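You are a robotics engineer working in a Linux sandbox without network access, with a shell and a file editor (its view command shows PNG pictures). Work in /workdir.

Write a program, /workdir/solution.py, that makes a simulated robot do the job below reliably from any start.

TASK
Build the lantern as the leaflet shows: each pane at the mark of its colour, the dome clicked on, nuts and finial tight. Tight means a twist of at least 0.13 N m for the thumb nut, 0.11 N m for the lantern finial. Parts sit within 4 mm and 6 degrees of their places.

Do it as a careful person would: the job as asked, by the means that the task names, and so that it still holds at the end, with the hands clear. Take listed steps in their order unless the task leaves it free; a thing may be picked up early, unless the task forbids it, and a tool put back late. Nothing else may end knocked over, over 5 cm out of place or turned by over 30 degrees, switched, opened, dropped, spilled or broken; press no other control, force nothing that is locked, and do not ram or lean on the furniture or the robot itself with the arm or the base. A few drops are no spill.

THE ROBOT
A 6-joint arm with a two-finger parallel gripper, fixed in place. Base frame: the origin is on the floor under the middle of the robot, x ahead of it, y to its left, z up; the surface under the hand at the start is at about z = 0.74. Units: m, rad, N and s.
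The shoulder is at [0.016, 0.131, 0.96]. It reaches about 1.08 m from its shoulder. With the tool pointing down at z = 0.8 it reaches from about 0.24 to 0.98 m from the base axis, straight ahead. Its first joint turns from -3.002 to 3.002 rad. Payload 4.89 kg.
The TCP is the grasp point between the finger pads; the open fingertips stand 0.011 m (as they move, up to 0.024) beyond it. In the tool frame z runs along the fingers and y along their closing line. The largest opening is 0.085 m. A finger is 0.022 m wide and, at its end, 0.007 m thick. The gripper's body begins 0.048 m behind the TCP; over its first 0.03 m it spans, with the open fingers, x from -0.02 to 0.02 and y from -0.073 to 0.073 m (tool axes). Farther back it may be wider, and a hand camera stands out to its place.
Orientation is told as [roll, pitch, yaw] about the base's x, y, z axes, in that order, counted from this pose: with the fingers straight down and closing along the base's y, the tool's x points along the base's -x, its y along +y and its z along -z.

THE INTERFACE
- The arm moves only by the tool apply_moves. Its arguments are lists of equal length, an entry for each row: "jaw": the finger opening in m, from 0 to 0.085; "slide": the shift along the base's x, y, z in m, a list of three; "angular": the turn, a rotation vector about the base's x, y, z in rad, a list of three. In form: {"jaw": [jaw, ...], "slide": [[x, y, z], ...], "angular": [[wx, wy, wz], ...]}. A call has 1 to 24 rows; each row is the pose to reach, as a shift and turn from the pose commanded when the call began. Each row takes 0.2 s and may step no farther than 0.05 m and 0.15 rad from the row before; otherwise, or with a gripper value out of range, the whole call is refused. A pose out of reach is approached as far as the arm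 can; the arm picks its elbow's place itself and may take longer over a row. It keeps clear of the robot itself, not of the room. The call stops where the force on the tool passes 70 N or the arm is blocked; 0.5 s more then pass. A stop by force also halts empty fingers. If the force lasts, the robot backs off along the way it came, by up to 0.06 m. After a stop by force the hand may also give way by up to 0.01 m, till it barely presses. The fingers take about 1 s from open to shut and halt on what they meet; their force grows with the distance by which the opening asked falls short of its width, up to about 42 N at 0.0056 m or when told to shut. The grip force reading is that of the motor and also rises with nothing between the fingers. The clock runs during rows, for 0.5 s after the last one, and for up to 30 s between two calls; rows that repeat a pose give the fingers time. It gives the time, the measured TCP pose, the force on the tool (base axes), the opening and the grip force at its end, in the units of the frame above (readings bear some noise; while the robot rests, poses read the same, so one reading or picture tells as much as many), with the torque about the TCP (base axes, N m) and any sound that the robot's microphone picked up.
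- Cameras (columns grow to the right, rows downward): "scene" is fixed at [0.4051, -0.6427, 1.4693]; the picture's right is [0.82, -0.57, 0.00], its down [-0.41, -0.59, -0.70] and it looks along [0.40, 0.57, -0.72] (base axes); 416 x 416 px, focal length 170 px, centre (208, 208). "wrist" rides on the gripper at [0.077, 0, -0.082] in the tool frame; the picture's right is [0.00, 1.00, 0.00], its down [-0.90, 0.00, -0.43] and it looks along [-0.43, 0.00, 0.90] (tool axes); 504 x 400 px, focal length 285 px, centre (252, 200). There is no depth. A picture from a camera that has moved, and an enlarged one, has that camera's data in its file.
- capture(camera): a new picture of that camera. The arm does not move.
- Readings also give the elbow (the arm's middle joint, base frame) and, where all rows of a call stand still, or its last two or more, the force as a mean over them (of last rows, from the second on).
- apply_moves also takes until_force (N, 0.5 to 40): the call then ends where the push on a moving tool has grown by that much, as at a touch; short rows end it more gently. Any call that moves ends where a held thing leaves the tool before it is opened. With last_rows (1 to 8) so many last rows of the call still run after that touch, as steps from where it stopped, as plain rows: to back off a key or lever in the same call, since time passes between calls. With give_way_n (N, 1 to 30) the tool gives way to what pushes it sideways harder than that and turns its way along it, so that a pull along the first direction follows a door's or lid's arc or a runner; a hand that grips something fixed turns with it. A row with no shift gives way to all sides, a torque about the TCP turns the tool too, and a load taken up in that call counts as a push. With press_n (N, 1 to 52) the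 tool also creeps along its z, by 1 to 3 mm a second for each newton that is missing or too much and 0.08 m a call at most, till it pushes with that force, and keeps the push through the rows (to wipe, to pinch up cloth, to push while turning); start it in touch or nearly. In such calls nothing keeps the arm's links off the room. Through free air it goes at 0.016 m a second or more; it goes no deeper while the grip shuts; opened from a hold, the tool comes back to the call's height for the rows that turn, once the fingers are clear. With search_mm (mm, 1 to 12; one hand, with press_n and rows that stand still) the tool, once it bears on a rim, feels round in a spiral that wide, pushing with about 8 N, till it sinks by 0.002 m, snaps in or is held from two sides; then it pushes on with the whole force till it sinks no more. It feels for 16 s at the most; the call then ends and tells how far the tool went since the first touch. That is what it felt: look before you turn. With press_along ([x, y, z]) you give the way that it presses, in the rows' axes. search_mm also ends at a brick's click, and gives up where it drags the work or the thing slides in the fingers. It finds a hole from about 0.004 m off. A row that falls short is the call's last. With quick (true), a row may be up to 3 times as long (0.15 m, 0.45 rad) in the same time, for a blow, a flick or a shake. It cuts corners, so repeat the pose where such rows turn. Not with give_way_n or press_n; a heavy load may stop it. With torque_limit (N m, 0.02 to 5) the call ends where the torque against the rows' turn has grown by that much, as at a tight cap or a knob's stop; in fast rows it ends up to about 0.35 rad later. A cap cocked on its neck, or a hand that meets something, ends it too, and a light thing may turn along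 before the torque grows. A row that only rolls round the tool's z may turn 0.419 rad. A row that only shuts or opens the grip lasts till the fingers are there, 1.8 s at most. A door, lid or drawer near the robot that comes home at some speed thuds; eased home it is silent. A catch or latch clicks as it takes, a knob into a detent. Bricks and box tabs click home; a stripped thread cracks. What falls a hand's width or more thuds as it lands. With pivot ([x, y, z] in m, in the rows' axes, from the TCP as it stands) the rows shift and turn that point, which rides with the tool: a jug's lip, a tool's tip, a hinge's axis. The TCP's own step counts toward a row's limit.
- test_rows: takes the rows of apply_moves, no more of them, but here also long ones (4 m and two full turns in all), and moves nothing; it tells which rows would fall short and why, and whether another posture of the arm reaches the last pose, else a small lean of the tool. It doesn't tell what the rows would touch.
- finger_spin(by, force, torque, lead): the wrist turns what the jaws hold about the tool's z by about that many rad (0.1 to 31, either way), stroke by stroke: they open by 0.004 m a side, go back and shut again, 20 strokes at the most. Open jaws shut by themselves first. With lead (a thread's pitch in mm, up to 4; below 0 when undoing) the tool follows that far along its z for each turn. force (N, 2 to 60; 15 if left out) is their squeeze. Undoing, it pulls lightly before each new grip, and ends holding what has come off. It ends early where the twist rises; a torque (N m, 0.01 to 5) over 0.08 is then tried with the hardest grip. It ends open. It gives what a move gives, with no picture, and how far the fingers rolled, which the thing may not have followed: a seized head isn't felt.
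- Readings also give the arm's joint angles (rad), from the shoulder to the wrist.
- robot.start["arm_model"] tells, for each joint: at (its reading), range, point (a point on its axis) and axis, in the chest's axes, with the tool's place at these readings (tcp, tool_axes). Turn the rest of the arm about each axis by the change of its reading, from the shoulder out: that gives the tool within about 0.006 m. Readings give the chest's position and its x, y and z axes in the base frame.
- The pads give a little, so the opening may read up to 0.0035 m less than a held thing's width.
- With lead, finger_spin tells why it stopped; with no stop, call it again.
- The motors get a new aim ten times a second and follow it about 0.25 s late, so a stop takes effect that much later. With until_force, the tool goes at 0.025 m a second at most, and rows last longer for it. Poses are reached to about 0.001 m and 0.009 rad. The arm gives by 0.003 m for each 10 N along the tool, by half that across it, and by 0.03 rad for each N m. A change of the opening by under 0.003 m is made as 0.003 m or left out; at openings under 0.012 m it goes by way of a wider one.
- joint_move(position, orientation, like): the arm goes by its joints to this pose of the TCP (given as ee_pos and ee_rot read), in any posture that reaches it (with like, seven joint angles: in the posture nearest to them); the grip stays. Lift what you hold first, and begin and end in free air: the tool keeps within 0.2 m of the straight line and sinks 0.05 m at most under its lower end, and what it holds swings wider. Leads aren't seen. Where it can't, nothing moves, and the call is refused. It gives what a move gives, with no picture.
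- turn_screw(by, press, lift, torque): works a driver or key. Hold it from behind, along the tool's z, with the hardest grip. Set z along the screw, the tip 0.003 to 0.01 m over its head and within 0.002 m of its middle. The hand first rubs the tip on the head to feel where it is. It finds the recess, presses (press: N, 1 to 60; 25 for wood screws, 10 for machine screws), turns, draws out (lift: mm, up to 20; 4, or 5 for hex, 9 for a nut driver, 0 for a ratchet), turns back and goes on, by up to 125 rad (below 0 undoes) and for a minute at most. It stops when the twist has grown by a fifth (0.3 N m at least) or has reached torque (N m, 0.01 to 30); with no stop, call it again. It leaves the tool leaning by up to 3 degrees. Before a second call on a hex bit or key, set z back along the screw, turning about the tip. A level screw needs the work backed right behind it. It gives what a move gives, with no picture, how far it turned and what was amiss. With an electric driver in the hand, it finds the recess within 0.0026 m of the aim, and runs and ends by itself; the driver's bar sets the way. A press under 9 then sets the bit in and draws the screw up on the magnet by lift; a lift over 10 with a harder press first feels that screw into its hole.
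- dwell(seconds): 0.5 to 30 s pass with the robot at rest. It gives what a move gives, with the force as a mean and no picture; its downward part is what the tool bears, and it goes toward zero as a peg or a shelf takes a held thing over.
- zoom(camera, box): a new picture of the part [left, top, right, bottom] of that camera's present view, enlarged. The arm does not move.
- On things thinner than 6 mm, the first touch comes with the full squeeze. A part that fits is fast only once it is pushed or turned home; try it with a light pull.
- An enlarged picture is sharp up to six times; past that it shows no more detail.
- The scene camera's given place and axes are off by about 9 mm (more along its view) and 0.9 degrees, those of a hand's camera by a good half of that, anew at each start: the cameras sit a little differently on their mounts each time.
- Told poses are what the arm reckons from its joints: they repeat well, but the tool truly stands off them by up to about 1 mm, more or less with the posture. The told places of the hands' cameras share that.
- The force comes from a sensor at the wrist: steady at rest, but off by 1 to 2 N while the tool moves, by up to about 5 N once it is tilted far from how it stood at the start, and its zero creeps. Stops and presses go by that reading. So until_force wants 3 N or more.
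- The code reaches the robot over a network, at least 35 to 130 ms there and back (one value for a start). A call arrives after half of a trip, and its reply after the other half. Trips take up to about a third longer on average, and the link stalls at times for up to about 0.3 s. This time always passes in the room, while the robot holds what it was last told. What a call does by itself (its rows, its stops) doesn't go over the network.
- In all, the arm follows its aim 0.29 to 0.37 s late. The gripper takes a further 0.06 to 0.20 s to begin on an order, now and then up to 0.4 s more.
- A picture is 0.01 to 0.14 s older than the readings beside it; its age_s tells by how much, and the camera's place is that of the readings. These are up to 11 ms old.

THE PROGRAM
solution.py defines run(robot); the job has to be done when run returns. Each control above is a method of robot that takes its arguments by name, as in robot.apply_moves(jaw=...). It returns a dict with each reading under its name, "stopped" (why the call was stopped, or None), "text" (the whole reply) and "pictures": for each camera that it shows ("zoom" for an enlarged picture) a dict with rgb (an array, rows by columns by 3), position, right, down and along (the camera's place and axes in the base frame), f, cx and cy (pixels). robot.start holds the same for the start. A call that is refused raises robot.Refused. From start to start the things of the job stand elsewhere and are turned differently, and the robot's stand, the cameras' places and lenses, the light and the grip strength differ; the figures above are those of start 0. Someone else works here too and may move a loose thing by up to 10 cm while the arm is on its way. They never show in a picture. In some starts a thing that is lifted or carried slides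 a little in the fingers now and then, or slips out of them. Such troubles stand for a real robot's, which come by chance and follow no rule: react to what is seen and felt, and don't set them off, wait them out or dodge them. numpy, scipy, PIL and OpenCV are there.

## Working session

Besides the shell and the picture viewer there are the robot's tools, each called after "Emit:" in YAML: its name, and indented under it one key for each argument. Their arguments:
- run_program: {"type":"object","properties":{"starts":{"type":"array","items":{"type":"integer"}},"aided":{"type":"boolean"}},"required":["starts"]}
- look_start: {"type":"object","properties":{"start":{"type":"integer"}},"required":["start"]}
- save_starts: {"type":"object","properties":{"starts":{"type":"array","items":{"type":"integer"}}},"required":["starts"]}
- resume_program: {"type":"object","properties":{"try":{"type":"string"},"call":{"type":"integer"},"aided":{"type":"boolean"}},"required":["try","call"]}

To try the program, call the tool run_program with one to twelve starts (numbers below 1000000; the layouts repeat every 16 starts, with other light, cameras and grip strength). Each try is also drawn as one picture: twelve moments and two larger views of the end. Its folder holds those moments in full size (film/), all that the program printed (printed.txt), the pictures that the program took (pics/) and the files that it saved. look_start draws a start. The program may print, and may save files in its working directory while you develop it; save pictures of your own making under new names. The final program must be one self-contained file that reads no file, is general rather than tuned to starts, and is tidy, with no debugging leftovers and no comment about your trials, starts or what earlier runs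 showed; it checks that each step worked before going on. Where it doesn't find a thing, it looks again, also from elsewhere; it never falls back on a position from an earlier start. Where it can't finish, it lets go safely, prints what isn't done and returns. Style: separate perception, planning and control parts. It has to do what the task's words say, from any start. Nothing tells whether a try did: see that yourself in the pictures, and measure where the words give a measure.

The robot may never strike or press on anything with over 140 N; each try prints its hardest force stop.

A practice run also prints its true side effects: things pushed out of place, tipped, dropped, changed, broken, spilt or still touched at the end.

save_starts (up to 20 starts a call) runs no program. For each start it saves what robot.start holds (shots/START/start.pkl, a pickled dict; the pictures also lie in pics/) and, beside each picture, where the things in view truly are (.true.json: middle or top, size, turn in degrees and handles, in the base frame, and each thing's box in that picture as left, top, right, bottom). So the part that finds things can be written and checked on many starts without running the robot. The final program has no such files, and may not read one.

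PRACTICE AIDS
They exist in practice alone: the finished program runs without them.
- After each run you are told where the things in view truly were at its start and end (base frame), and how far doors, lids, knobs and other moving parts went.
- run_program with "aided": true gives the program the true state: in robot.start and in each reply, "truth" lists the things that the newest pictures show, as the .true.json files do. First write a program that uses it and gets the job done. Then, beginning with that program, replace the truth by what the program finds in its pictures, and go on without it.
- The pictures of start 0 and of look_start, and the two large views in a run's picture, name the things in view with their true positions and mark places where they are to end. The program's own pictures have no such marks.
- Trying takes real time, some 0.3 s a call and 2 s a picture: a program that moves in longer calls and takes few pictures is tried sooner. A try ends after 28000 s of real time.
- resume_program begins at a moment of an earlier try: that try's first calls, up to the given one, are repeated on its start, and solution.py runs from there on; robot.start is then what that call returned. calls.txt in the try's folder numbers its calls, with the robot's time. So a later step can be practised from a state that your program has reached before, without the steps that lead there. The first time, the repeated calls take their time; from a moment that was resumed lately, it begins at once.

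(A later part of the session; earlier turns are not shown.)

```bash
cd /workdir; cat src/e_job.py
```

```text
TURNS = np.array([0, 1, -1, 2, -2, 3, -3, 4, -4, 5, -5]) * 0.5
OVERRUN = 7 * MM    # how far below its place a part is lowered if it meets nothing
LEAST_TURN = 15     # a nut that comes tight in fewer radians is cocked on its thread


class Worker:
    """The skills: looking round, fetching things and setting them down."""

    def __init__(self, robot):
        self.robot = robot
        self.camera = Camera()
        self.hand = Hand(robot, self.camera)
        self.kinematics = Kinematics(robot.start)
        self.scene = Scene(NOMINAL_TABLE_HEIGHT)
        self.grasp = None           # how the held part was taken
        self.taken_from = None      # and what carried it before
        self.slid = []              # the things that were slid over the table

    def obstacles(self, *ignore):
        return Obstacles(self.kinematics, self.scene, ignore)

    def body(self):
        scene = self.scene
        if scene.held is None:
            return Body(self.hand.jaw)
        return Body(self.hand.width, transform(scene.hold, thinned(scene.held.shape.surface, 8 * MM)))

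    def travel(self, goal):
        self.hand.follow(route(self.obstacles(), self.hand.pose, goal, self.body()),
                         0.03 if self.scene.held else 0.045)

    def rise(self, height=0.26):
        """Lifts the hand straight up, above the parts on the table."""
        tool = self.hand.pose
        lack = self.scene.height + height - tool[2, 3]
        if lack > 0:
            self.hand.follow([self.kinematics.drawn_in(p, MM) for p in straight(tool, shifted(tool, lack * UP))], 0.03)

    def look(self, points=None):
        view = self.hand.look(points)
        if self.scene.held:
            view.load = [transform(view.tool @ self.scene.hold, solid) for solid in self.scene.held.shape.solids]
        return view

    def survey(self):
        self.hand.set_jaw(0.0)
        outline = table_outline(self.robot.start["pictures"]["scene"], self.scene.height)
        views = []
        for station in survey_poses(self.kinematics, outline, self.scene.height):
            if self.obstacles().least([station], self.body(), 0.02):
                self.travel(station)
                views.append(self.look())
        return views

    def measure_table(self):
        """Finds the table's height by a light touch of the fingertips."""
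        hand, scene = self.hand, self.scene
        spot = free_spots(self.kinematics, scene, hand.pose[:3, 3])[0]
        down = pose(spot + fingertip_depth(0) * UP, tool_axes(self.kinematics.heading(spot)))
        self.travel(shifted(down, 0.3 * UP))
        hand.go(shifted(down, 0.02 * UP))
        if not hand.feel(shifted(down, -0.02 * UP), step=MM):
            raise Trouble("the table is not where it should be")
        scene.height = hand.pose[2, 3] - fingertip_depth(0)
        hand.go(shifted(down, 0.3 * UP))

    def get_bearings(self):
        """Surveys the table, calibrates the hand camera and finds all the parts."""
        scene = self.scene
        views = self.survey()
        self.camera.learn_table_colour(views)
        scene.floor = FloorMap(views, scene.height)
        self.measure_table()
        cage = find_cage(views, FloorMap(views, scene.height))
        if cage is None:
            raise Trouble("the cage does not show")
        scene.things = [Thing(CAGE, cage)]
        close = []
        for station in calibration_poses(self.kinematics, cage[:3, 3] + FLOOR_HEIGHT * UP):
            if self.obstacles().least([station], self.body(), 0.02):
                self.travel(station)
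                close.append(self.look(transform(cage, CAGE.solids[0])))
        scene.cage.pose = calibrate(self.camera, close, cage)
        scene.things += [Thing(STUD, at, seat=scene.cage) for at in stud_poses(scene.cage)]
        scene.floor = FloorMap(views, scene.height)
        self.take_stock(views)

    def hides_its_place(self):
        """The crown fills the picture's middle and one side; other parts leave the view free."""
        return self.scene.held is not None and self.scene.held.shape is CROWN

    def observe(self, points, distance, directions, subject=()):
        """An enlarged view of the points, from the first of these directions (yaw, lean)
        that is in reach and unhindered; None if there is none."""
        middle = (points.min(axis=0) + points.max(axis=0)) / 2
        obstacles, others, body = self.obstacles(), self.obstacles(*subject), self.body()
        beside = -0.45 * np.sign(self.scene.hold[1, 3]) if self.hides_its_place() else 0.0
        for farther in (1.0, 1.3):
            for yaw, lean in directions:
                station = aimed(middle, farther * distance, yaw, lean, (beside, -0.27))
                if (obstacles.least([station], body, 0.025)
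                        and not others.hides((station @ CAMERA_MOUNT)[:3, 3], [middle])):
                    self.travel(station)
                    return self.look(points)
        return None

    def close_views(self, point):
        """Views of a small place from two sides."""
        heading = self.kinematics.heading(point)
        views = [self.observe(point + disc(40, 0, 50), 0.33,
                              [(heading + side * turn, lean) for lean in (0.15, 0.4, 0.65) for turn in (1.0, 0.4)])
                 for side in (1, -1)]
        return [view for view in views if view]

    def side_views(self, thing):
        """Enlarged views of a thing, one after another from different sides."""
        heading = self.kinematics.heading(thing.position)
        if thing.shape is PANE and thing.seat:
            facing = thing.yaw if np.cos(thing.yaw - heading) > 0 else thing.yaw + np.pi
            sides = [[(facing + turn, lean) for lean in (0.55, 0.7, 0.4)] for turn in (0, 0.4, -0.4, np.pi)]
        else:
            sides = [[(heading + side * turn, lean) for lean in (0.1, 0.4, 0.65) for turn in (1.2, 0.5)]
                     for side in (1, -1)]
        for directions in sides:
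            view = self.observe(surround(thing, 0.012), 0.22 + 1.2 * thing.shape.radius, directions,
                                self.scene.family(thing))
            if view:
                yield view

    def views_around(self, point, radius=0.2, leans=(-0.1, 0.15, 0.4, 0.65), turns=(1.7, 0.8)):
        """Views of the table round a point, from three sides."""
        self.hand.set_jaw(0.0)
        heading = self.kinematics.heading(point)
        sides = [[(heading + side * turn, lean) for lean in leans for turn in turns] for side in (1, 0, -1)]
        views = [self.observe(point + disc(radius / MM, 0, 50), 0.26 + radius, directions, self.scene.things)
                 for directions in sides]
        return [view for view in views if view]

    def pane_views(self, point, radius=0.08):
        """Views from above and from aslant, so that some show a pane's face however it stands."""
        return self.views_around(point, radius) + self.views_around(point, radius, (0.55, 0.4, 0.7), (1.0, 0.6))

    def read_rack(self, rack):
        """Looks at a rack from the front and notes which panes it holds."""
        scene = self.scene
        away = rack.yaw if level(rack.yaw) @ rack.position > 0 else rack.yaw + np.pi
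        for turns in ((0, -0.3, 0.3), (0.5, -0.5, np.pi)):
            view = self.observe(transform(rack.pose, np.vstack([RACK.vertices, RACK_LOAD])), 0.4,
                                [(away + turn, lean) for lean in (0.55, 0.7, 0.4) for turn in turns],
                                scene.family(rack))
            if view and scene.refit(rack, [view]):
                places = [pocket_pose(rack, index) for index in range(len(RACK_POCKETS))]
                seen = [Thing(PANE, at, pane_colour(view, at), rack) for at in places]
                scene.things = [t for t in scene.things if t.seat is not rack] + [t for t in seen if t.colour]
                return

    # ---------------------------------------------------------------- fetching

    def search(self, thing):
        """Looks for a thing that is not where it was: nearby first, then all over the table.
        If it is not found it is forgotten."""
        scene = self.scene
        thing = thing.root
        self.rise()
        others = [other for other in scene.things if other is not scene.held and other.root is not thing]
        nearby = self.pane_views if thing.shape is PANE else self.views_around
        for look_round in (partial(nearby, np.r_[thing.position[:2], scene.height], 0.2), self.survey):
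            views = look_round()
            if thing.shape is CAGE:
                found = find_cage(views, FloorMap(views, scene.height), scene.carried(thing))
            elif thing.shape is PANE:
                found = find_pane(views, scene.floor, others, thing.colour, self.pane_views)
            else:
                found = find_things(views, scene.floor, others, [thing.shape], self.close_views)
                found = found[0].pose if found else None
            if found is not None:
                if thing.shape in (CAGE, RACK):
                    found = min(spun(found, 2), key=lambda at: apart(at, thing.pose))
                scene.move(thing, found)
                return
        if thing.shape is not CAGE:
            scene.things = [other for other in scene.things if other.root is not thing]
        raise Trouble(f"the {thing} is nowhere to be seen")

    def take_stock(self, views):
        """Finds the parts that are not known yet, and reads the racks."""
        scene = self.scene
        lacking = list(KIT)
        for thing in scene.things:
            if thing.shape in lacking:
                lacking.remove(thing.shape)
        scene.things += find_things(views, scene.floor, scene.things, lacking, self.close_views)
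        if len(scene.all(PANE)) < len(SIDE_COLOURS):
            for rack in scene.all(RACK):
                self.read_rack(rack)

    def sight(self, thing, view, radius):
        """Updates a thing's pose from this view, or else from views of what carries it, or else
        by a search. Returns whether it is about where it was thought to be."""
        expected = thing.pose
        if (view and self.scene.refit(thing, [view], radius)
                or any(self.scene.refit(thing.root, [other]) for other in self.side_views(thing.root))):
            return apart(expected, thing.pose) < 8 * MM
        self.search(thing)
        return False

    def reach_for(self, thing, plan):
        """Brings the open hand to just short of the grasp that plan() gives, and returns that grasp."""
        for _ in range(4):
            grasp = plan()
            if grasp is None:
                self.reconsider(thing)
                grasp = plan()
            if grasp is None:
                raise Trouble(f"no grasp reaches the {thing}")
            self.hand.set_jaw(grasp.opening)
            self.travel(drawn_back(thing.pose @ grasp.tool, grasp.approach))
            if thing.seat:
                there = self.sight(thing.seat, self.look(), 4 * MM)
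            else:
                there = self.sight(thing, self.look(surround(thing, 0.012)), 0.012)
            if there:
                if apart(self.hand.pose, drawn_back(thing.pose @ grasp.tool, grasp.approach)) > 0.012:
                    self.travel(drawn_back(thing.pose @ grasp.tool, grasp.approach))
                return grasp
        raise Trouble(f"the {thing} does not stay put")

    def close_on(self, thing, grasp):
        hand, tool = self.hand, thing.pose @ grasp.tool
        hand.settle(drawn_back(tool, grasp.approach - 0.012))
        if hand.feel(tool, 6.0, 4 * MM):
            raise Trouble(f"the fingers met something on their way to the {thing}")
        hand.settle(tool)
        hand.set_jaw(0.0)
        if not max(grasp.width - 4.5 * MM, 1.5 * MM) < hand.width < grasp.width + 2 * MM:
            raise Trouble(f"the {thing} is not between the fingers")

    def pick_up(self, thing):
        hand, scene = self.hand, self.scene

        def can_set_down(grasp):
            return self.resting_place(thing, inverse(grasp.tool), grasp) is not None

        grasp = self.reach_for(thing, lambda: choose_grasp(self.obstacles(thing), thing, can_set_down))
        self.grasp, self.taken_from, thing.seat = grasp, thing.seat, None
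        self.close_on(thing, grasp)
        scene.held, scene.hold = thing, inverse(grasp.tool)
        self.check_hold(lifted=False)
        hand.go(shifted(hand.pose, lift_of(thing) * UP), 0.012)

    def slide(self, thing, shift):
        """Slides the cage or a rack over the table."""
        hand, scene = self.hand, self.scene
        grasp = self.reach_for(thing, lambda: choose_pinch(self.kinematics, scene, thing, shift))
        self.close_on(thing, grasp)
        before = hand.pose
        hand.feel(shifted(before, shift), 30.0, 3 * MM)
        scene.move(thing, shifted(thing.pose, (hand.pose - before)[:3, 3] * [1, 1, 0]))
        self.slid.append(thing)
        hand.go(shifted(hand.pose, -unit(shift) * MM))
        hand.set_jaw(grasp.opening)
        hand.go(drawn_back(hand.pose, grasp.approach), 0.02)
        self.sight(thing, None, 0.012)

    def reconsider(self, thing):
        """For a thing that no grasp reaches: a pane's rack is slid nearer, once, a pane that lies
        is tried by its other end, and any other thing gets a closer look."""
        rack = thing.seat if thing.shape is PANE else None
        shift = rack_slide(self.kinematics, self.scene, thing) if rack and rack not in self.slid else None
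        if shift is not None:
            self.slide(rack, shift)
        elif thing.shape is PANE and not thing.upright:
            thing.pose = thing.pose @ PANE_END_FOR_END
        else:
            self.sight(thing, None, 0.012)

    def held_points(self):
        return transform(self.hand.pose @ self.scene.hold, self.scene.held.shape.vertices)

    def is_holding(self):
        return self.scene.held is not None and self.hand.width > 0.5 * self.grasp.width

    def check_hold(self, lifted=True):
        """Measures how the held part sits in the fingers."""
        scene = self.scene
        if not self.is_holding():
            raise Trouble(f"the {scene.held} slipped out of the fingers")
        if scene.held.shape is not PANE or self.grasp.by_edges:     # seen edge on, a pane tells little
            view = self.look(self.held_points())
            fit = fit_in_hand(view, scene.held.shape, scene.hold, lifted)
            if fit.share > 0.5 and fit.count > 30:
                scene.hold = inverse(view.tool) @ fit.pose

    def fetch(self, thing):
        """Takes a part in the grasp that assembles it, by way of a better place if need be."""
        for _ in range(4):
            if self.scene.held is None:
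                self.pick_up(thing)
            if self.grasp.final:
                return
            self.set_down()
        raise Trouble(f"the {thing} cannot be taken from above")

    # ---------------------------------------------------------------- placing

    def resting_place(self, thing, hold, grasp):
        """Where the part, so held, can be set down to be taken anew: (pose, seat), or None."""
        scene, obstacles = self.scene, self.obstacles(thing)
        if thing.shape is PANE and can_stand_up(thing, grasp):
            pockets = [(pocket_pose(rack, index), rack) for rack in scene.all(RACK)
                       for index in range(len(RACK_POCKETS))]
            for at, rack in sorted(pockets, key=lambda p: abs(self.kinematics.polar(p[0][:3, 3])[0] - 0.6)):
                if scene.is_vacant(rack, at) and self.kinematics.is_near(at[:3, 3]):
                    target = choose_placing(obstacles, spun(at, 2), hold, grasp.opening, 0.07)
                    if target is not None:
                        return target, rack
            return None
        spots = free_spots(self.kinematics, scene, thing.position)
        for spot in islice(filter(partial(is_open_above, obstacles), spots), 3):
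            for targets in ways_to_rest(obstacles, thing, grasp, spot):
                target = choose_placing(obstacles, targets, hold, grasp.opening, 0.03)
                if target is not None:
                    return target, None
        return None

    def set_down(self):
        """Sets the held part down in a free pocket or on a free spot."""
        scene, thing = self.scene, self.scene.held
        place = self.resting_place(thing, scene.hold, self.grasp)
        if place is None:
            raise Trouble(f"there is no room to set the {thing} down")
        target, rack = place
        if rack:
            target = self.insert(rack, target, RACK_HEIGHT - RACK_FLOOR, 0.012)
        else:
            self.travel(shifted(target, 0.02 * UP) @ inverse(scene.hold))
            self.check_hold()
            self.lower(target, 0.012)
        self.let_go(rack)
        rights_itself = not rack and lean_of(target) < 45 * DEG
        thing.pose = pose(np.r_[target[:2, 3], scene.height]) if rights_itself else target

    def line_up(self, seat, target, rise):
        """Brings the held part to rise above the target, which belongs to seat. Returns the
        target as it is after a last look."""
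        scene = self.scene
        local = inverse(seat.pose) @ target

        def above(more=0.0):
            return shifted(seat.pose @ local, (rise + more) * UP) @ inverse(scene.hold)

        for _ in range(4):
            if self.hides_its_place():
                yaw = bearing(-above()[:3, 0])
                view = self.observe(seat.vertices, 0.3, [(yaw + turn, 0.0) for turn in TURNS], scene.things)
            else:
                self.travel(self.kinematics.drawn_in(above(0.012), MM))
                view = self.look(surround(seat, 6 * MM))
            if self.sight(seat, view, 6 * MM):
                self.travel(above())
                self.check_hold()
                return seat.pose @ local
        raise Trouble(f"the {seat} does not stay put")

    def lower(self, target, rise, force=4.0):
        """Lowers the held part from rise above the target till it rests; returns how high it stays."""
        hand = self.hand
        tool = target @ inverse(self.scene.hold)
        hand.settle(shifted(tool, rise * UP))
        if rise < 0.012 or not hand.feel(shifted(tool, 4 * MM * UP), force + 2, 3 * MM):
            hand.feel(shifted(tool, -OVERRUN * UP), force, 0.8 * MM)
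        return hand.pose[2, 3] - tool[2, 3]

    def feel_for_opening(self, target, height):
        """For a held part that bears on a rim at that height: a pane is tried to both sides along the
        pads, any other part in a spiral. Returns how high the part stays."""
        hand, scene, hold = self.hand, self.scene, self.scene.hold
        if scene.held.shape is not PANE:
            hand.press(8, search_mm=4)
            found = (hand.pose @ hold)[:3, 3]
            return self.lower(pose(np.r_[found[:2], target[2, 3]], target[:3, :3]), found[2] - target[2, 3])
        step = np.array([1.5, 0, 0] if self.grasp.by_edges else [0, 3.5, 0]) * MM
        for count in (1, -1, 2, -2, 3, -3):
            hand.go(shifted(hand.pose, 5 * MM * UP))
            scene.hold = hold @ pose(count * step)
            reached = self.lower(target, height + 5 * MM)
            if reached < height - 8 * MM:
                return reached
        scene.hold = hold
        return height

    def is_held_back(self, lift):
        """Lifts the held part with a light pull; returns whether it is fast."""
        return self.hand.feel(shifted(self.hand.pose, lift * UP), 7.0, 3 * MM)

    def insert(self, seat, target, depth, slack):
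        """Lowers the held part into or onto seat, which it meets depth above the target. It is in
        if it comes to rest less than slack above the target, or works the dome's catch. Returns
        the target as last seen."""
        catch = self.hand.catch
        for attempt in range(3):
            target = self.line_up(seat, target, depth + 0.012)
            height = self.lower(target, depth + 5 * MM)
            if attempt == 1 and height > max(slack, depth - 4 * MM):
                height = self.feel_for_opening(target, height)
            if MM - OVERRUN < height < slack or self.hand.catch != catch:
                return target
            is_fast = self.is_held_back(depth + 0.012 - height) or self.hand.catch != catch
            if is_fast and seat.shape is STUD:      # the thread has taken it
                return target
            if height < 0 or attempt:
                local = inverse(seat.pose) @ target
                self.sight(seat.root, None, 0.012)
                target = seat.pose @ local
        raise Trouble(f"the {self.scene.held} does not go in")

    def release_opening(self):
        return min(self.hand.width + 0.014, self.grasp.opening)

    def let_go(self, seat):
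        hand, scene = self.hand, self.scene
        thing = scene.held
        thing.pose, thing.seat, scene.held = hand.pose @ scene.hold, seat, None
        hand.set_jaw(self.release_opening())
        top = (thing.vertices @ -hand.pose[:3, 2]).max() + hand.pose[:3, 3] @ hand.pose[:3, 2]
        hand.go(drawn_back(hand.pose, top + fingertip_depth(hand.jaw) + 0.015), 0.02)

    def place(self, seat, targets, depth, slack=2 * MM):
        """Puts the held part at the best of these equivalent poses."""
        target = choose_placing(self.obstacles(), targets, self.scene.hold, self.release_opening(), depth + 0.012)
        if target is None:
            raise Trouble(f"the place of the {self.scene.held} is out of reach")
        self.insert(seat, target, depth, slack)

    def click_dome(self):
        """Presses on the dome, or on what it carries; returns whether its catch snapped shut."""
        hand = self.hand
        hand.set_jaw(0.0)
        for force in (30, 35, 40):
            if hand.catch != "snap":
                hand.press(force)
            if hand.catch == "snap":
                return True
            hand.go(shifted(hand.pose, 5 * MM * UP), 2 * MM)
            hand.feel(shifted(hand.pose, -0.01 * UP))
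        return False

    def tighten(self, stud, torque):
        """Screws the held part down. One that binds early or never takes is taken off again.
        A thread that takes with a jerk may open the dome's catch, which is then shut anew."""
        hand, part, total = self.hand, self.scene.held, 0.0
        for _ in range(7):
            if hand.catch == "pop" and not self.click_dome():
                self.let_go(stud)
                raise Impasse("the dome has come off its click")
            rolled, is_tight = hand.spin(1, torque)
            total += rolled
            if is_tight and hand.catch != "pop" or not self.is_holding():
                break
        if not is_tight or total < LEAST_TURN:
            self.unscrew(stud, 1.5 * torque)
            raise Trouble(f"the {part} does not screw down")

    def unscrew(self, stud, torque):
        for _ in range(3):
            self.hand.spin(-1, torque)
            self.hand.set_jaw(0.0)
            if not self.is_held_back(0.015):
                return
        self.let_go(stud)
        raise Impasse("a thread has jammed")

    def confirm(self, thing, place):
        """Looks whether a part that was let go is at its place."""
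        scene = self.scene
        thing.pose = place
        if thing.shape is not PANE and scene.shows(thing, self.look(surround(thing, 8 * MM))):
            return
        if not any(scene.shows(thing, view) for view in self.side_views(thing)):
            thing.seat = None
            self.search(thing)
            raise Trouble(f"the {thing} is not at its place")

    # ---------------------------------------------------------------- mishaps

    def find_dropped(self):
        """Finds the part that slipped out: where it was taken from, or else below the hand."""
        scene = self.scene
        thing, left_at = scene.held, self.hand.pose @ scene.hold
        scene.held = None
        self.rise()
        if np.linalg.norm((left_at[:3, 3] - thing.position)[:2]) < 0.03:
            thing.seat = self.taken_from
            if any(scene.shows(thing, view) for view in self.side_views(thing)):
                return
        thing.pose, thing.seat = pose(np.r_[left_at[:2, 3], scene.height]), None
        self.search(thing)

    def recover(self):
        """Brings the hand back into free air after a mishap. A part that is still held is set down,
        to be taken afresh."""
        if self.scene.held is None:
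            if self.hand.jaw == 0 and self.hand.width > 2 * MM:
                self.hand.set_jaw(min(self.hand.width + 0.01, 0.085))
        elif not self.is_holding():
            self.find_dropped()
        elif self.resting_place(self.scene.held, self.scene.hold, self.grasp):
            self.rise()
            self.set_down()
        self.rise()

    def lay_down(self):
        """Lowers the held part onto a free spot, however it is turned, and lets go."""
        hand, points = self.hand, self.held_points()
        spot = free_spots(self.kinematics, self.scene, hand.pose[:3, 3])[0]
        lowest = np.r_[points.mean(axis=0)[:2], points[:, 2].min()]
        self.travel(shifted(hand.pose, spot + 0.03 * UP - lowest))
        hand.feel(shifted(hand.pose, -0.05 * UP))
        self.let_go(None)

    def retire(self):
        """Lets go of what is still held and lifts the hand clear, as far as that can be done."""
        def put_away():
            if self.is_holding():
                self.rise()
                self.lay_down()

        for action in (self.recover, put_away, partial(self.rise, 0.42)):
            try:
                action()
            except (Trouble, self.robot.Refused) as error:
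                print(f"While clearing away: {error}.")
```

```bash
cd /workdir; cat src/f_steps.py src/d_hand.py; cat build.sh
```

```text
# ======================================================================
# The job
# ======================================================================

NUT_TORQUE, FINIAL_TORQUE = 0.2, 0.17
PANE_ORDER = ((3, 2, 1, 0), (7, 6, 5, 4))      # the sides of the leaflet's two steps
THREAD_ENTRY = 4.3 * MM     # how far a nut slips over the tip of its stud before it is turned


def next_part(worker, shape, colour=None):
    """The part of this kind that is in the hand, or else the nearest loose one."""
    scene = worker.scene
    for looked in (False, True):
        loose = [t for t in scene.all(shape) if t.colour == colour and t.root is not scene.cage]
        if loose:
            return min(loose, key=lambda t: (t is not scene.held, worker.kinematics.polar(t.position)[0]))
        if not looked:
            worker.rise()
            worker.take_stock(worker.survey())
    raise Trouble(f"no {shape.name} is to be seen")


def on_axis(seat, height):
    return seat.pose @ pose(height * UP)


def bring_cage_near(worker):
    for _ in range(3):
        shift = cage_slide(worker.kinematics, worker.scene)
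        if shift is None:
            return
        worker.slide(worker.scene.cage, shift)
    raise Trouble("the cage does not slide into reach")


def fit_holder(worker):
    cage, holder = worker.scene.cage, next_part(worker, HOLDER)
    worker.fetch(holder)
    worker.place(cage, spun(on_axis(cage, FLOOR_HEIGHT)), SOCKET_DEPTH)
    worker.let_go(cage)
    worker.confirm(holder, on_axis(cage, FLOOR_HEIGHT))


def fit_candle(worker):
    cage, candle = worker.scene.cage, next_part(worker, CANDLE)
    worker.fetch(candle)
    worker.place(cage, spun(on_axis(cage, FLOOR_HEIGHT + CUP_FLOOR)), HOLDER.height - CUP_FLOOR)
    worker.let_go(cage)
    worker.confirm(candle, on_axis(cage, FLOOR_HEIGHT + CUP_FLOOR))


def fit_pane(worker, sides):
    """Fits a pane on the first of these sides that lacks one. Panes that are out of easy reach go
    last, the nearest first: they are taken anew from a pocket that another one has left."""
    def rank(side):
        point = panes[side].position
        return panes[side] is not scene.held, 0 if kinematics.is_near(point) else kinematics.polar(point)[0]

    scene, cage, kinematics = worker.scene, worker.scene.cage, worker.kinematics
    panes = {side: next_part(worker, PANE, SIDE_COLOURS[side]) for side in sides
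             if scene.is_vacant(cage, slot_pose(cage, side))}
    side = min(panes, key=rank)
    worker.fetch(panes[side])
    worker.place(cage, spun(slot_pose(cage, side), 2), POST_HEIGHT - FLOOR_HEIGHT, 0.012)
    worker.let_go(cage)
    worker.confirm(panes[side], slot_pose(cage, side))


def fit_crown_on(worker):
    cage, crown = worker.scene.cage, next_part(worker, CROWN)
    worker.fetch(crown)
    worker.place(cage, spun(on_axis(cage, POST_HEIGHT), 4), STUD_HEIGHT - POST_HEIGHT)
    worker.let_go(cage)
    worker.confirm(crown, on_axis(cage, POST_HEIGHT))


def screw_on(worker, shape, stud, seat_height, torque):
    part = next_part(worker, shape)
    worker.fetch(part)
    worker.place(stud, spun(on_axis(stud, STUD.height - THREAD_ENTRY)), THREAD_ENTRY + MM, 2.7 * MM)
    worker.tighten(stud, torque)
    worker.let_go(stud)
    worker.confirm(part, on_axis(stud, seat_height))


def fit_nut(worker, index):
    scene = worker.scene
    stud = [thing for thing in scene.on(scene.cage) if thing.shape is STUD][index]
    screw_on(worker, NUT, stud, STUD.height - (STUD_HEIGHT - POST_HEIGHT - CROWN_PLATE), NUT_TORQUE)


def fit_dome(worker):
    scene = worker.scene
    crown, dome = scene.all(CROWN)[0], next_part(worker, DOME)
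    worker.fetch(dome)
    worker.place(crown, spun(on_axis(crown, CROWN_PLATE)), CROWN.height - CROWN_PLATE, 6 * MM)
    if not worker.click_dome() and not worker.is_held_back(0.02):
        raise Trouble("the dome does not click on")
    worker.let_go(crown)
    worker.confirm(dome, on_axis(crown, CROWN_PLATE))
    scene.things.append(Thing(STUD, on_axis(dome, DOME.height - STUD.height), seat=dome))


def fit_bead(worker):
    scene = worker.scene
    rod, bead = scene.on(scene.all(DOME)[0])[0], next_part(worker, BEAD)
    worker.fetch(bead)
    worker.place(rod, spun(rod.pose), STUD.height)
    worker.let_go(rod)
    worker.confirm(bead, rod.pose)


def fit_finial(worker):
    scene = worker.scene
    screw_on(worker, FINIAL, scene.on(scene.all(DOME)[0])[0], BEAD.height, FINIAL_TORQUE)


STEPS = ([("cage", bring_cage_near), ("candle holder", fit_holder), ("candle", fit_candle)]
         + [(f"pane {k + 1}", partial(fit_pane, sides=PANE_ORDER[k // 4])) for k in range(len(SIDE_COLOURS))]
         + [("crown", fit_crown_on)]
         + [(f"thumb nut {index + 1}", partial(fit_nut, index=index)) for index in range(len(STUDS))]
         + [("dome", fit_dome), ("bead", fit_bead), ("finial", fit_finial)])


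def persist(worker, step, tries=5):
    """Does a step; after a mishap it clears up and tries again."""
    for attempt in range(1, tries + 1):
        try:
            if attempt > 1:
                worker.recover()
            return step(worker)
        except (Trouble, worker.robot.Refused):
            if attempt == tries:
                raise


def build(worker, steps):
    """Does the steps, taking each off the list once it is done."""
    while steps:
        persist(worker, steps[0][1])
        steps.pop(0)
    worker.rise(0.42)


def run(robot):
    worker, steps = Worker(robot), list(STEPS)
    try:
        persist(worker, Worker.get_bearings, 3)
        build(worker, steps)
    except Exception as error:
        print(f"Stopped: {error}. Not done: {', '.join(name for name, _ in steps) or 'lifting the hand clear'}.")
        worker.retire()
# ======================================================================
# Control
# ======================================================================

class Hand:
    """Moves the tool, works the fingers and takes pictures with the hand camera."""

    ROWS_PER_CALL = 24
    GIVE = 0.4 * MM     # of the arm, for each newton along the fingers

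    def __init__(self, robot, camera):
        self.robot, self.camera = robot, camera
        self.jaw = min(robot.start["width"], 0.085)
        self.bias = np.zeros(3)     # between the tool's told place and its camera's
        self.catch = None           # the last sound of the dome's catch: "snap" shut or "pop" open
        self.read(robot.start)

    def listen(self, reply):
        self.heard = reply["text"].partition("heard:")[2].partition("\n")[0]
        self.catch = [self.catch, *re.findall("snap|pop", self.heard)][-1]
        return reply

    def read(self, reply):
        self.reply, self.width = self.listen(reply), max(reply["width"], 0.0)
        axes = Rotation.from_euler("xyz", reply["ee_rot"]).as_matrix() @ FINGERS_DOWN
        self.pose = pose(reply["ee_pos"] + self.bias, axes)
        return reply

    def call(self, rows, **options):
        """Runs through these poses in one call; returns why it stopped early, or None."""
        reply = self.robot.apply_moves(
            jaw=[float(self.jaw)] * len(rows),
            slide=[(p[:3, 3] - self.pose[:3, 3]).tolist() for p in rows],
            angular=[rotation_vector(p[:3, :3] @ self.pose[:3, :3].T).tolist() for p in rows],
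            **options)
        stopped = self.read(reply)["stopped"]
        if stopped and "left the tool" in stopped:
            raise Trouble("a part slipped out of the fingers")
        if "leant on something" in reply["text"]:
            raise Trouble("the arm met something")
        return stopped

    def run(self, rows, **options):
        for first in range(0, len(rows), self.ROWS_PER_CALL):
            stopped = self.call(rows[first:first + self.ROWS_PER_CALL], **options)
            if stopped:
                return stopped
        return None

    def follow(self, path, step=0.04):
        """Moves through free air along a path, starting and ending gently."""
        path = [self.pose] + path
        lengths = [max(np.linalg.norm(b[:3, 3] - a[:3, 3]) / step,
                       np.linalg.norm(rotation_vector(b[:3, :3] @ a[:3, :3].T)) / 0.13, 1e-6)
                   for a, b in zip(path, path[1:])]
        marks = np.r_[0, np.cumsum(lengths)]
        paces = np.r_[0.4, np.ones(int(marks[-1])), 0.5, 0.2]
        rows = []
        for at in np.cumsum(paces) / paces.sum() * marks[-1]:
            k = min(np.searchsorted(marks, at), len(lengths)) - 1
            rows.append(blend(path[k], path[k + 1], (at - marks[k]) / lengths[k]))
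        stopped = self.run(rows + [path[-1]])
        if stopped or np.linalg.norm(self.pose[:3, 3] - path[-1][:3, 3]) > 8 * MM:
            raise Trouble(f"the arm stopped short ({stopped})")

    def go(self, goal, step=0.04):
        self.follow([goal], step)

    def settle(self, goal):
        """Goes to a pose close by as exactly as the arm can."""
        self.go(goal, 0.015)
        if np.linalg.norm(self.pose[:3, 3] - goal[:3, 3]) > 0.45 * MM:
            self.call([goal] * 2)

    def feel(self, goal, force=4.0, step=1.5 * MM):
        """Creeps straight to goal; returns whether a touch ended the move."""
        return self.run(straight(self.pose, goal, step)[1:] + [goal], until_force=force) is not None

    def press(self, force, **options):
        """Pushes along the fingers, then eases off."""
        self.call([self.pose] * 10, press_n=force, **options)
        for _ in range(4):
            push = -np.dot(self.reply["ft_force"], self.pose[:3, 2])
            if push > 4:
                self.call([drawn_back(self.pose, push * self.GIVE)] * 3)

    def spin(self, way, torque):
        """Screws what the fingers hold on (way 1) or off (way -1), for a minute at most. Returns how
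        far the fingers rolled and whether the twist reached that torque."""
        reply = self.read(self.robot.finger_spin(by=31 * way, force=15, torque=torque, lead=way * THREAD_PITCH_MM))
        self.jaw = self.width
        if "crack" in self.heard:
            raise Impasse("a thread cracked")
        return abs(reply["fingers rolled"]), "rose to the torque" in (reply["stopped"] or "")

    def set_jaw(self, opening):
        if abs(opening - self.jaw) > MM:
            self.jaw = opening
            self.call([self.pose] * 2)

    def look(self, points=None):
        """A view by the hand camera, enlarged on these points if any are given."""
        if points is None:
            name, reply = "wrist", self.robot.capture(camera="wrist")
        else:
            name, reply = "zoom", self.robot.zoom(camera="wrist", box=self.box_around(points))
        view = View(self.listen(reply)["pictures"][name], self.camera, self.width)
        self.bias += 0.3 * (view.tool[:3, 3] - self.pose[:3, 3])
        self.pose = view.tool
        return view

    def box_around(self, points):
        lens = View(self.robot.start["pictures"]["wrist"], self.camera)
        pixels = lens.project(points, self.pose @ CAMERA_MOUNT @ self.camera.correction)
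        low, high = np.clip([pixels.min(axis=0) - 8, pixels.max(axis=0) + 8], 0, lens.size)
        size = lens.size * np.clip(max((high - low) / lens.size), 0.2, 1.0)
        corner = np.clip((low + high - size) / 2, 0, lens.size - size)
        return [int(v) for v in np.r_[corner, corner + size]]


#!/bin/bash
# build.sh [final | extra.py]
cd /workdir; S=$(ls src/*.py | sort)
S="src/a_common.py src/a_models.py src/b_view.py src/b_find.py src/c_kin.py src/c_plan.py src/d_hand.py $(ls src/e_*.py src/f_*.py 2>/dev/null)"
if [ "$1" = final ]; then cat $S > solution.py; else cat $S dev/rec.py dev/trace.py $1 dev/tail.py > solution.py; fi
python3 -m pyflakes solution.py 2>/dev/null | grep -v imported; python3 -c "import ast;ast.parse(open('solution.py').read())"
```

```bash
cd /workdir; cat src/c_plan.py; cat dev/replay.py dev/t_show.py dev/t_calls.py
```

```text
def spheres(start, end, radius):
    """A row of overlapping spheres between two points, all given in mm."""
    count = 1 + int(np.ceil(np.linalg.norm(np.subtract(end, start)) / (1.3 * radius)))
    return np.c_[np.linspace(start, end, count), np.full(count, radius)] * MM


class Body:
    """The hand and what it holds, as spheres in the tool frame."""

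    def __init__(self, opening, load=None):
        y, tip = opening / 2 / MM, fingertip_depth(opening) / MM
        knuckle = (44 + 0.4 * y, -33 - 0.25 * y)
        finger = np.vstack(
            [spheres((x, y + 3.5, tip - 4), (x, y + 3.5, tip - 38), 4) for x in (-7, 0, 7)]
            + [spheres((x, y + 8, tip - 15), (x, y + 8, tip - 36), 6) for x in (-3, 3)]
            + [spheres((x, y + 12, tip - 44), (x, *knuckle), 11) for x in (-4, 4)]
            + [spheres((x, y + 8, tip - 50), (x, 12, -58), 9) for x in (-11, 11)]
            + [spheres((0, *knuckle), (0, 30, -85), 16)])
        self.spheres = np.vstack([
            finger, finger * [1, -1, 1, 1],
            spheres((0, -20, -74), (0, 20, -74), 26), spheres((0, 0, -110), (0, 0, -230), 44),
            spheres((83, -4, -94), (83, 4, -94), 24), spheres((45, 0, -115), (70, 0, -112), 15)])
        self.load = np.zeros((0, 3)) if load is None else load


ARM_RADIUS = 0.062
WRIST_DROP = 0.074  # how far the forearm's end may stand below its joint
TIGHT = 1.5 * MM    # the least clearance for fingers that work close to a part


class Obstacles:
    """What stands on and around the table, as a cloud of points."""

    FAR = 0.04

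    def __init__(self, kinematics, scene, ignore=()):
        self.kinematics, self.height = kinematics, scene.height
        self.tree = cKDTree(np.vstack([scene.surroundings, np.zeros(3)] + [
            transform(thing.pose, thing.shape.surface) for thing in scene.things
            if thing not in ignore and thing is not scene.held]))

    def distance(self, points, radii=0.0):
        reach = self.FAR + np.max(radii)
        return np.min(self.tree.query(points, distance_upper_bound=reach)[0] - radii, initial=self.FAR)

    def clearance(self, tool, body):
        """The smallest gap, up to FAR, between any obstacle and the arm, hand or load."""
        joints = self.kinematics.links(tool)[2]
        arm = np.vstack([np.linspace(joints[0], joints[1], 7), joints[2:]])
        centres, radii = transform(tool, body.spheres[:, :3]), body.spheres[:, 3]
        above_table = centres[:, 2] - radii - self.height
        fingertips = body.spheres[:, 2] > -20 * MM
        if above_table[fingertips].min() < 0.5 * MM:
            return 0.0
        small = radii < 12 * MM
        return min(self.distance(arm, ARM_RADIUS), arm[:, 2].min() - WRIST_DROP - self.height,
                   above_table[~fingertips].min(),
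                   self.distance(centres[small], radii[small]), self.distance(centres[~small], radii[~small]),
                   self.distance(transform(tool, body.load)))

    def least(self, poses, body, enough=0.0, care=1.0):
        """The smallest clearance along poses; zero if one is out of reach or not clear enough."""
        if not all(self.kinematics.reaches(p, care) for p in poses):
            return 0.0
        gap = self.FAR
        for p in poses:
            gap = min(gap, self.clearance(p, body))
            if gap <= enough:
                return 0.0
        return gap

    def hides(self, eye, points):
        """Whether something stands between the eye and any of these points."""
        return any(self.distance(np.linspace(eye, p + 0.012 * unit(eye - p), 60)) < 5 * MM for p in points)


def route(obstacles, start, goal, body):
    """A clear way from start to goal: up, round the arm's base, and down. If the hand has no
    room to turn on that way, it is drawn in first."""
    def way_out(end, z, inward):
        raised = end if z is None else kinematics.drawn_in(shifted(end, (z - end[2, 3]) * UP), 5 * MM)
        drawn_in = shifted(raised, -inward * level(kinematics.polar(raised[:3, 3])[1]))
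        return straight(end, raised)[1:] + straight(raised, drawn_in)[1:]

    kinematics = obstacles.kinematics
    margin = min(0.02, 0.7 * min(obstacles.clearance(start, body), obstacles.clearance(goal, body)))
    count = 2 * len(straight(start, goal))
    heights = np.arange(max(start[2, 3], goal[2, 3]), obstacles.height + 0.56, 0.03)
    for inward, z in product((0.0, 0.06, 0.14), [None, *heights]):
        out, back = way_out(start, z, inward), way_out(goal, z, inward)[::-1]
        across = [kinematics.drawn_in(p, MM) for p in kinematics.between(out[-1], back[0], count)[1:-1]]
        if (obstacles.least(across[2:-2:2], body, 0.015 if count > 8 else margin, care=0.3)
                and obstacles.least(out + across[:2] + across[-2:] + back, body, margin, care=0.3)):
            return out + across + back + [goal]
    raise Trouble("there is no clear way")


def aimed(point, distance, yaw, lean, ray):
    """The tool pose that shows the point along this ray of the camera."""
    axes = tool_axes(yaw, lean)
    eye = point - distance * unit(axes @ CAMERA_MOUNT[:3, :3] @ [*ray, 1])
    return pose(eye - axes @ CAMERA_MOUNT[:3, 3], axes)


def survey_poses(kinematics, outline, height):
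    """Three sweeps over the table; between them they show all of it that is in reach."""
    for radius, above, lean, angles in ((0.42, 0.40, -0.15, range(-80, 160, 30)),
                                        (0.74, 0.36, -0.10, range(140, -100, -20)),
                                        (0.80, 0.36, 0.35, range(-70, 150, 20))):
        for angle in np.array(angles) * DEG:
            point = kinematics.at_polar(radius, angle, height + above)
            if cv2.pointPolygonTest(outline, point[:2].tolist(), True) > 0.06:
                yield kinematics.drawn_in(pose(point, tool_axes(angle, lean)), 5 * MM)


def calibration_poses(kinematics, point):
    """Views of the cage from all sides, in the picture's middle and near its borders."""
    for yaw, lean, distance, *ray in ((0, -0.1, 0.48, 0, -0.25), (0, 0.15, 0.33, 0, -0.3),
                                      (0.5, -0.1, 0.37, 0.42, -0.25), (1.5, -0.1, 0.33, 0, -0.3),
                                      (2.6, -0.2, 0.34, 0, -0.25), (0, -0.1, 0.37, -0.42, -0.25),
                                      (-1.5, -0.1, 0.33, 0, -0.3), (-2.6, -0.2, 0.34, 0, -0.25)):
        yield kinematics.drawn_in(aimed(point, distance, kinematics.heading(point) + yaw, lean, ray), 0.01)


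def free_spots(kinematics, scene, near):
    """Roomy bare places on the table in easy reach, the nearest first."""
    floor = scene.floor
    taken = floor.footprint([s for thing in scene.things if thing is not scene.held for s in thing.solids])
    room = floor.distance_to(~(floor.bare & floor.top) | taken)
    spots = np.array([kinematics.at_polar(radius, angle, scene.height)
                      for radius in np.arange(0.40, 0.76, 0.05) for angle in np.arange(-80, 140, 5) * DEG])
    space = floor.at(room, spots)
    cost = np.linalg.norm(spots - near, axis=1) - 6 * np.minimum(space, 0.11)
    return [spots[k] for k in np.argsort(cost) if space[k] > 0.05]


def slide_inward(kinematics, scene, thing, longest, suffices):
    """The shortest clear slide of a thing towards the arm that suffices, or None."""
    others = Obstacles(kinematics, scene, scene.family(thing))
    surface = transform(thing.pose, thing.shape.surface)
    inward = kinematics.polar(thing.position)[1] + np.pi
    for distance in np.arange(4 * MM, longest, 2 * MM):
        for turn in np.array([0, 15, -15, 30, -30, 45, -45]) * DEG:
            shift = distance * level(inward + turn)
            if suffices(shift) and others.distance(surface + shift) > 5 * MM:
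                return shift
    return None


def cage_slide(kinematics, scene):
    """The slide of the cage that lets the fingers work on all of it from above; None if it
    needs none or has no room."""
    def spare_reach(shift):
        return min(kinematics.spare_reach(pose(point + shift, FINGERS_DOWN)) for point in work)

    cage = scene.cage
    work = [transform(slot_pose(cage, side), 0.22 * UP) for side in range(len(SIDE_COLOURS))]
    work += [transform(cage.pose, point) for point in [stud + 0.19 * UP for stud in STUDS] + [0.31 * UP]]
    if spare_reach(0) > 2 * MM:
        return None
    return slide_inward(kinematics, scene, cage, 0.15, lambda shift: spare_reach(shift) > 7 * MM)


def rack_slide(kinematics, scene, pane):
    """A slide of its rack that brings a pane nearer and leaves the rack about in its place, or None."""
    def gain(shift):
        return kinematics.polar(pane.position)[0] - kinematics.polar(pane.position + shift)[0]

    for wanted in (0.039, 0.032, 0.024, 0.015):
        shift = slide_inward(kinematics, scene, pane.seat, 0.043, lambda shift: gain(shift) > wanted)
        if shift is not None:
            return shift
    return None


SQUARE_ON = 80 * DEG    # fingers that lean more than this to a part's axis cannot stand it up


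def opening_for(width, by_edges):
    return width + (0.007 if by_edges else 0.018)


@dataclass
class Grasp:
    """A way to hold a part."""
    tool: np.ndarray        # the tool's pose in the part's frame
    width: float
    lean: float             # between the fingers and the part's axis
    approach: float         # the length of the last, straight stretch
    final: bool             # whether the part can be assembled with it
    by_edges: bool = False  # whether it spans a pane's width

    @property
    def opening(self):
        return opening_for(self.width, self.by_edges)


def droop_of(thing):
    """How far a lying part's axis points below the level."""
    return max(0.0, lean_of(thing.pose) - 90 * DEG)


def grasp_of(thing, yaw, lean, lower=0.0):
    """The grasp from this side of the part, with the fingertips clear of its foot and of the table."""
    width, height, past = np.array(thing.shape.grip) * MM - [0, lower, 0]
    by_edges = thing.shape is PANE and abs(np.cos(yaw)) > 0.5
    if by_edges:
        width, past = 52 * MM, MM if abs(lean) > SQUARE_ON else past
    tool = drawn_back(pose(height * UP, tool_axes(yaw, lean)), fingertip_depth(width) - past)
    outside = opening_for(width, by_edges) / 2 + 7 * MM
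    corners = box((-PAD_HALF_WIDTH, PAD_HALF_WIDTH), (-outside, outside), [fingertip_depth(width)])
    tool = shifted(tool, UP * max(0.0, 1.5 * MM - transform(tool, corners)[:, 2].min()))
    above_table = transform(thing.pose @ tool, corners)[:, 2].min() - thing.vertices[:, 2].min()
    tool = shifted(tool, thing.pose[2, :3] * max(0.0, 0.8 * MM - above_table))
    approach = thing.shape.height - height - lower + past + 0.022
    return Grasp(tool, width, abs(lean), approach, lean == 0 and not by_edges, by_edges)


def collar_grasp(angle, flip):
    """The crown is too wide for the fingers; they pinch its collar."""
    tips = pose(COLLAR_RADIUS * level(angle) + (CROWN_PLATE + 2 * MM) * UP, tool_axes(angle + np.pi / 2 + flip))
    return Grasp(drawn_back(tips, fingertip_depth(5 * MM)), 5 * MM, 0.0, 0.06, True)


def grasps_of(thing, heading):
    """All grasps of a part, in groups from the most to the least welcome."""
    if thing.shape is CROWN:
        grasps = [collar_grasp(at * DEG, flip) for at in np.arange(0, 360, 22.5) for flip in (0, np.pi)]
        return [sorted(grasps, key=lambda grasp: abs(wrap(bearing(-(thing.pose @ grasp.tool)[:3, 0]) - heading)))]
    if not thing.upright and thing.shape is not PANE:
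        square, aslant = (0,), (13, -13)
        return [[grasp_of(thing, yaw + aside * DEG, np.cos(yaw) * (lean * DEG + droop_of(thing)))
                 for yaw in (0, np.pi) for lean in leans for aside in asides]
                for leans, asides in (((45,), square), ((60, 30), square), ((45, 60, 30), aslant),
                                      ((90, 105, 120, 135), square), ((90, 105, 120, 135), aslant))]
    turns = np.array([0, 180, 90, -90] if thing.shape is PANE else range(-165, 181, 15)) * DEG
    turns = sorted(turns, key=lambda turn: abs(wrap(thing.yaw + turn - heading)))
    if not thing.upright:       # a pane is least apt to swing when held near its middle
        return [[grasp_of(thing, turn, sign * lean * DEG, lower) for sign in (1, -1) for turn in turns]
                for leans in ((75, 65, 55, 45, 30, 15), (90,)) for lower in (0.03, 0.0) for lean in leans]
    straight_down = [grasp_of(thing, turn, 0.0) for turn in turns]
    return [[grasp for grasp in straight_down if grasp.final]] + [
        [grasp_of(thing, turn, sign * lean * DEG) for sign in (1, -1) for turn in turns]
        for lean in (15, 30, 40, 50, 60)]


def best_of(candidates, clearance, ample=0.012):
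    """The first candidate with ample clearance, else the first with about the most; None if none is clear."""
    best, most = None, 0.0
    for candidate in candidates:
        gap = clearance(candidate)
        if gap >= ample:
            return candidate
        if gap > 1.1 * most:
            best, most = candidate, gap
    return best


def lift_of(thing):
    """How far a part must rise straight up before it is free."""
    return RACK_HEIGHT - RACK_FLOOR + 0.012 if thing.shape is PANE else 0.015


def choose_grasp(obstacles, thing, can_set_down):
    """The most welcome grasp that is in reach and clear of everything, or None."""
    def clearance(grasp):
        tool = thing.pose @ grasp.tool
        way_in = straight(drawn_back(tool, grasp.approach), tool)
        if not kinematics.reaches(kinematics.drawn_in(shifted(way_in[0], 0.2 * UP), 5 * MM)):
            return 0.0
        gap = obstacles.least(way_in, Body(grasp.opening), TIGHT)
        gap = gap and min(gap, obstacles.least([shifted(tool, lift_of(thing) * UP)], Body(grasp.width)))
        return gap if gap and (grasp.final or can_set_down(grasp)) else 0.0

    kinematics = obstacles.kinematics
    for group in grasps_of(thing, kinematics.heading(thing.position)):
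        grasp = best_of(group, clearance)
        if grasp:
            return grasp
    return None


def pinches_of(thing, shift):
    """Grasps to slide a thing by: a rack's wall from above, or one of the cage's leading posts,
    low down and from outside."""
    def pinch(point, width, yaw, lean):
        tips = pose(point, tool_axes(yaw, lean * DEG))
        return Grasp(drawn_back(tips, fingertip_depth(width) - 8 * MM), width, abs(lean) * DEG, 0.05, False)

    if thing.shape is RACK:
        return [pinch([0, side * y, RACK_HEIGHT - 6 * MM], RACK_WALL, yaw, sign * lean) for lean in range(0, 60, 10)
                for y in (0, 0.05, 0.1, 0.132) for side, sign, yaw in product((1, -1), (1, -1), (90 * DEG, -90 * DEG))]
    leading = sorted(POSTS, key=lambda post: -(thing.pose[:3, :3] @ post) @ shift)[:4]
    return [pinch(post + 0.05 * UP, POST_WIDTH, bearing(-post), lean) for post in leading for lean in (45, 55, 35)]


def choose_pinch(kinematics, scene, thing, shift):
    def clearance(grasp):
        tool, body = thing.pose @ grasp.tool, Body(grasp.opening)
        way_in = straight(drawn_back(tool, grasp.approach), tool)
        return min(everything.least(way_in, body, TIGHT), others.least([shifted(p, shift) for p in way_in], body))

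    everything, others = Obstacles(kinematics, scene), Obstacles(kinematics, scene, scene.family(thing))
    return best_of(pinches_of(thing, shift), clearance, 5 * MM)


def spun(at, count=24):
    return [at @ standing((0, 0, 0), k * 2 * np.pi / count) for k in range(count)]


def can_stand_up(thing, grasp):
    return grasp.lean - droop_of(thing) < SQUARE_ON


def is_open_above(obstacles, spot):
    above = pose(spot, tool_axes(obstacles.kinematics.heading(spot)))
    return obstacles.least([shifted(above, z * UP) for z in (0.03, 0.1)], Body(0.05), 0.01) > 0


def ways_to_rest(obstacles, thing, grasp, spot):
    """Groups of poses in which a part may be let go on a spot: on its foot, at worst a little
    aslant, or else on its side and turned so that the next grasp can stand it up."""
    if can_stand_up(thing, grasp):
        return [[resting(thing.shape, spot, yaw * DEG, tilt) for yaw in range(0, 360, 15)]
                for tilt in np.unique(droop_of(thing) * np.array([0, 0.5, 1]))]
    tilt = min(thing.shape.tilts, key=lambda tilt: abs(tilt - lean_of(thing.pose)))
    inward = obstacles.kinematics.heading(spot) + np.pi
    lying = [Thing(thing.shape, resting(thing.shape, spot, inward + turn, tilt)) for turn in (0.5, -0.5, 1.0, -1.0)]
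    return [[way for laid in lying if choose_grasp(obstacles, laid, partial(can_stand_up, laid))
             for way in spun(laid.pose, 2)]]


def choose_placing(obstacles, targets, hold, opening, rise):
    """Of these poses for a held part, the one that the hand can best bring it to from rise above it."""
    def clearance(target):
        tool = target @ inverse(hold)
        return obstacles.least([tool, shifted(tool, rise * UP), drawn_back(tool, max(rise, 0.03))], body, TIGHT)

    def awkwardness(target):
        tool = target @ inverse(hold)
        return abs(wrap(bearing(tool[:3, 1]) - np.pi / 2 - obstacles.kinematics.heading(tool[:3, 3])))

    body = Body(opening)
    return best_of(sorted(targets, key=awkwardness), clearance)


import pickle,sys,time,glob,os
exec(''.join(open('/workdir/src/'+f).read() for f in os.environ.get('SRC','a_common.py a_models.py b_view.py b_find.py c_kin.py c_plan.py d_hand.py').split()))
np.set_printoptions(precision=4,suppress=True,linewidth=170)
def readlog(run):
    out=[];f=open(f'/workdir/runs/{run}/log.pkl','rb')
    while True:
        try: out.append(pickle.load(f))
        except Exception: return out
def getviews(log,cam):
    V=[];w=0.085
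    for n,name,kw,r in log:
        if name=='note': continue
        w=r.get('width',w)
        if name in('capture','zoom') and kw['camera']=='wrist':
            v=View(r['pictures']['zoom' if name=='zoom' else 'wrist'],cam,w);v.n=n;v.name=name;V.append(v)
    return V
def truths(log):
    T={}
    for n,name,kw,r in log:
        if name=='note': continue
        for t in r.get('truth') or []: T[(t['name'],tuple(t['centre']))]=t
    return list(T.values())
def draw(view,edges,sc=1,reach=3,gamma=1.3):
    im=(255*(view.rgb/255.)**(1/gamma)).astype(np.uint8);im=cv2.resize(im,None,fx=sc,fy=sc,interpolation=cv2.INTER_CUBIC)
    for e in edges:
        if e.view is not view or not len(e.points): continue
        px,ok=e.measure(reach);ex=view.project(e.points)
        for p,o,x in zip(px,ok,ex):
            cv2.circle(im,tuple((x*sc-.5).round().astype(int).tolist()),1,(255,255,255) if o else (255,0,255),-1)
            if o and np.linalg.norm(p-x)>1.2: cv2.circle(im,tuple((p*sc-.5).round().astype(int).tolist()),1,(255,0,0),-1)
    return im
def show(ims,cols,name='v'):
    H=max(i.shape[0] for i in ims);W=max(i.shape[1] for i in ims)
    ims=[np.pad(i,((0,H-i.shape[0]),(0,W-i.shape[1]),(0,0))) for i in ims]
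    while len(ims)%cols: ims.append(ims[0]*0)
    cv2.imwrite(f'/workdir/dev/{name}.png',np.vstack([np.hstack(ims[i:i+cols]) for i in range(0,len(ims),cols)])[:,:,::-1])
import gzip
SH={s.name:s for s in (STUD,CAGE,CROWN,RACK,PANE,HOLDER,CANDLE,NUT,BEAD,FINIAL,DOME)}
def state(run,n=None):
    fs=sorted(glob.glob(f'/workdir/runs/{run}/state_*.pkl'),key=lambda f:int(f.split('_')[-1][:-4]))
    if n is not None: fs=[f for f in fs if int(f.split('_')[-1][:-4])<=n][-1:]
    d=pickle.load(gzip.open(fs[0]));cam=Camera();cam.__dict__.update(d['camera']);sc=Scene(d['height'])
    sc.things=[Thing(SH[n],p,c) for n,p,c,_ in d['things']]
    for t,e in zip(sc.things,d['things']): t.seat=None if e[3] is None else sc.things[e[3]]
    sc.held=None if d['held'] is None else sc.things[d['held']];sc.hold=d['hold']
    sc.floor=FloorMap([],sc.height);sc.floor.__dict__.update(d['floor'])
    return cam,sc
def floorim(floor,things):
    im=np.zeros(floor.bare.shape+(3,),np.uint8);im[floor.bare]=(40,70,130);im[floor.covered]=(200,160,40);im[(floor.shown>0)&~floor.bare&~floor.covered]=80
    for s in [s for f in things for s in f.solids]+[floor.leaflet]:
        if len(s): cv2.polylines(im,[cv2.convexHull(floor.cells(s)[:,::-1].astype(np.int32))],True,(255,0,0))
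    c=np.clip(floor.cells(floor.walls),0,len(im)-1);im[c[:,0],c[:,1]]=255
    return im[400:890,250:830][::-1,::-1].copy()
from replay import *
run=sys.argv[1];log=readlog(run);cam=Camera();V=getviews(log,cam)
sel=eval(sys.argv[2]);sc=float(sys.argv[3]);cols=int(sys.argv[4])
ims=[]
for v in (V[sel] if isinstance(sel,slice) else [v for v in V if v.n in sel]):
    im=cv2.resize(v.rgb.astype(np.uint8),None,fx=sc,fy=sc,interpolation=cv2.INTER_AREA);cv2.putText(im,str(v.n),(3,12),0,.45,(255,255,255),1);ims.append(im)
show(ims,cols);print(len(V))
from replay import *
log=readlog(sys.argv[1]);a,b=int(sys.argv[2]),int(sys.argv[3])
for n,name,kw,r in log:
    if a<=n<=b and name!='start':
        if name in('zoom','capture'): print(n,name);continue
        k={k:v for k,v in kw.items() if k not in('jaw','slide','angular')}
        s=f"{len(kw['jaw'])}r jaw{kw['jaw'][-1]*1000:.0f} {np.round(np.array(kw['slide'][-1])*1000,1)}" if 'jaw' in kw else name
        extra=[l for l in r['text'].split('\n') if l.split(':')[0] not in ('time_s','ee_pos','ee_rot','ft_force','mean force','ft_torque','width','gripper_force','joint angles','elbow','chest position','chest axes',"joints allow a turn about the tool's z of")]
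        print(n,s,k or '',np.round(np.array(r['ee_pos'])*1000,1),'F',r['ft_force'],'T',r['ft_torque'],'w%.1f'%(r['width']*1000),' '.join(extra)[:int(sys.argv[4]) if len(sys.argv)>4 else 40])
```

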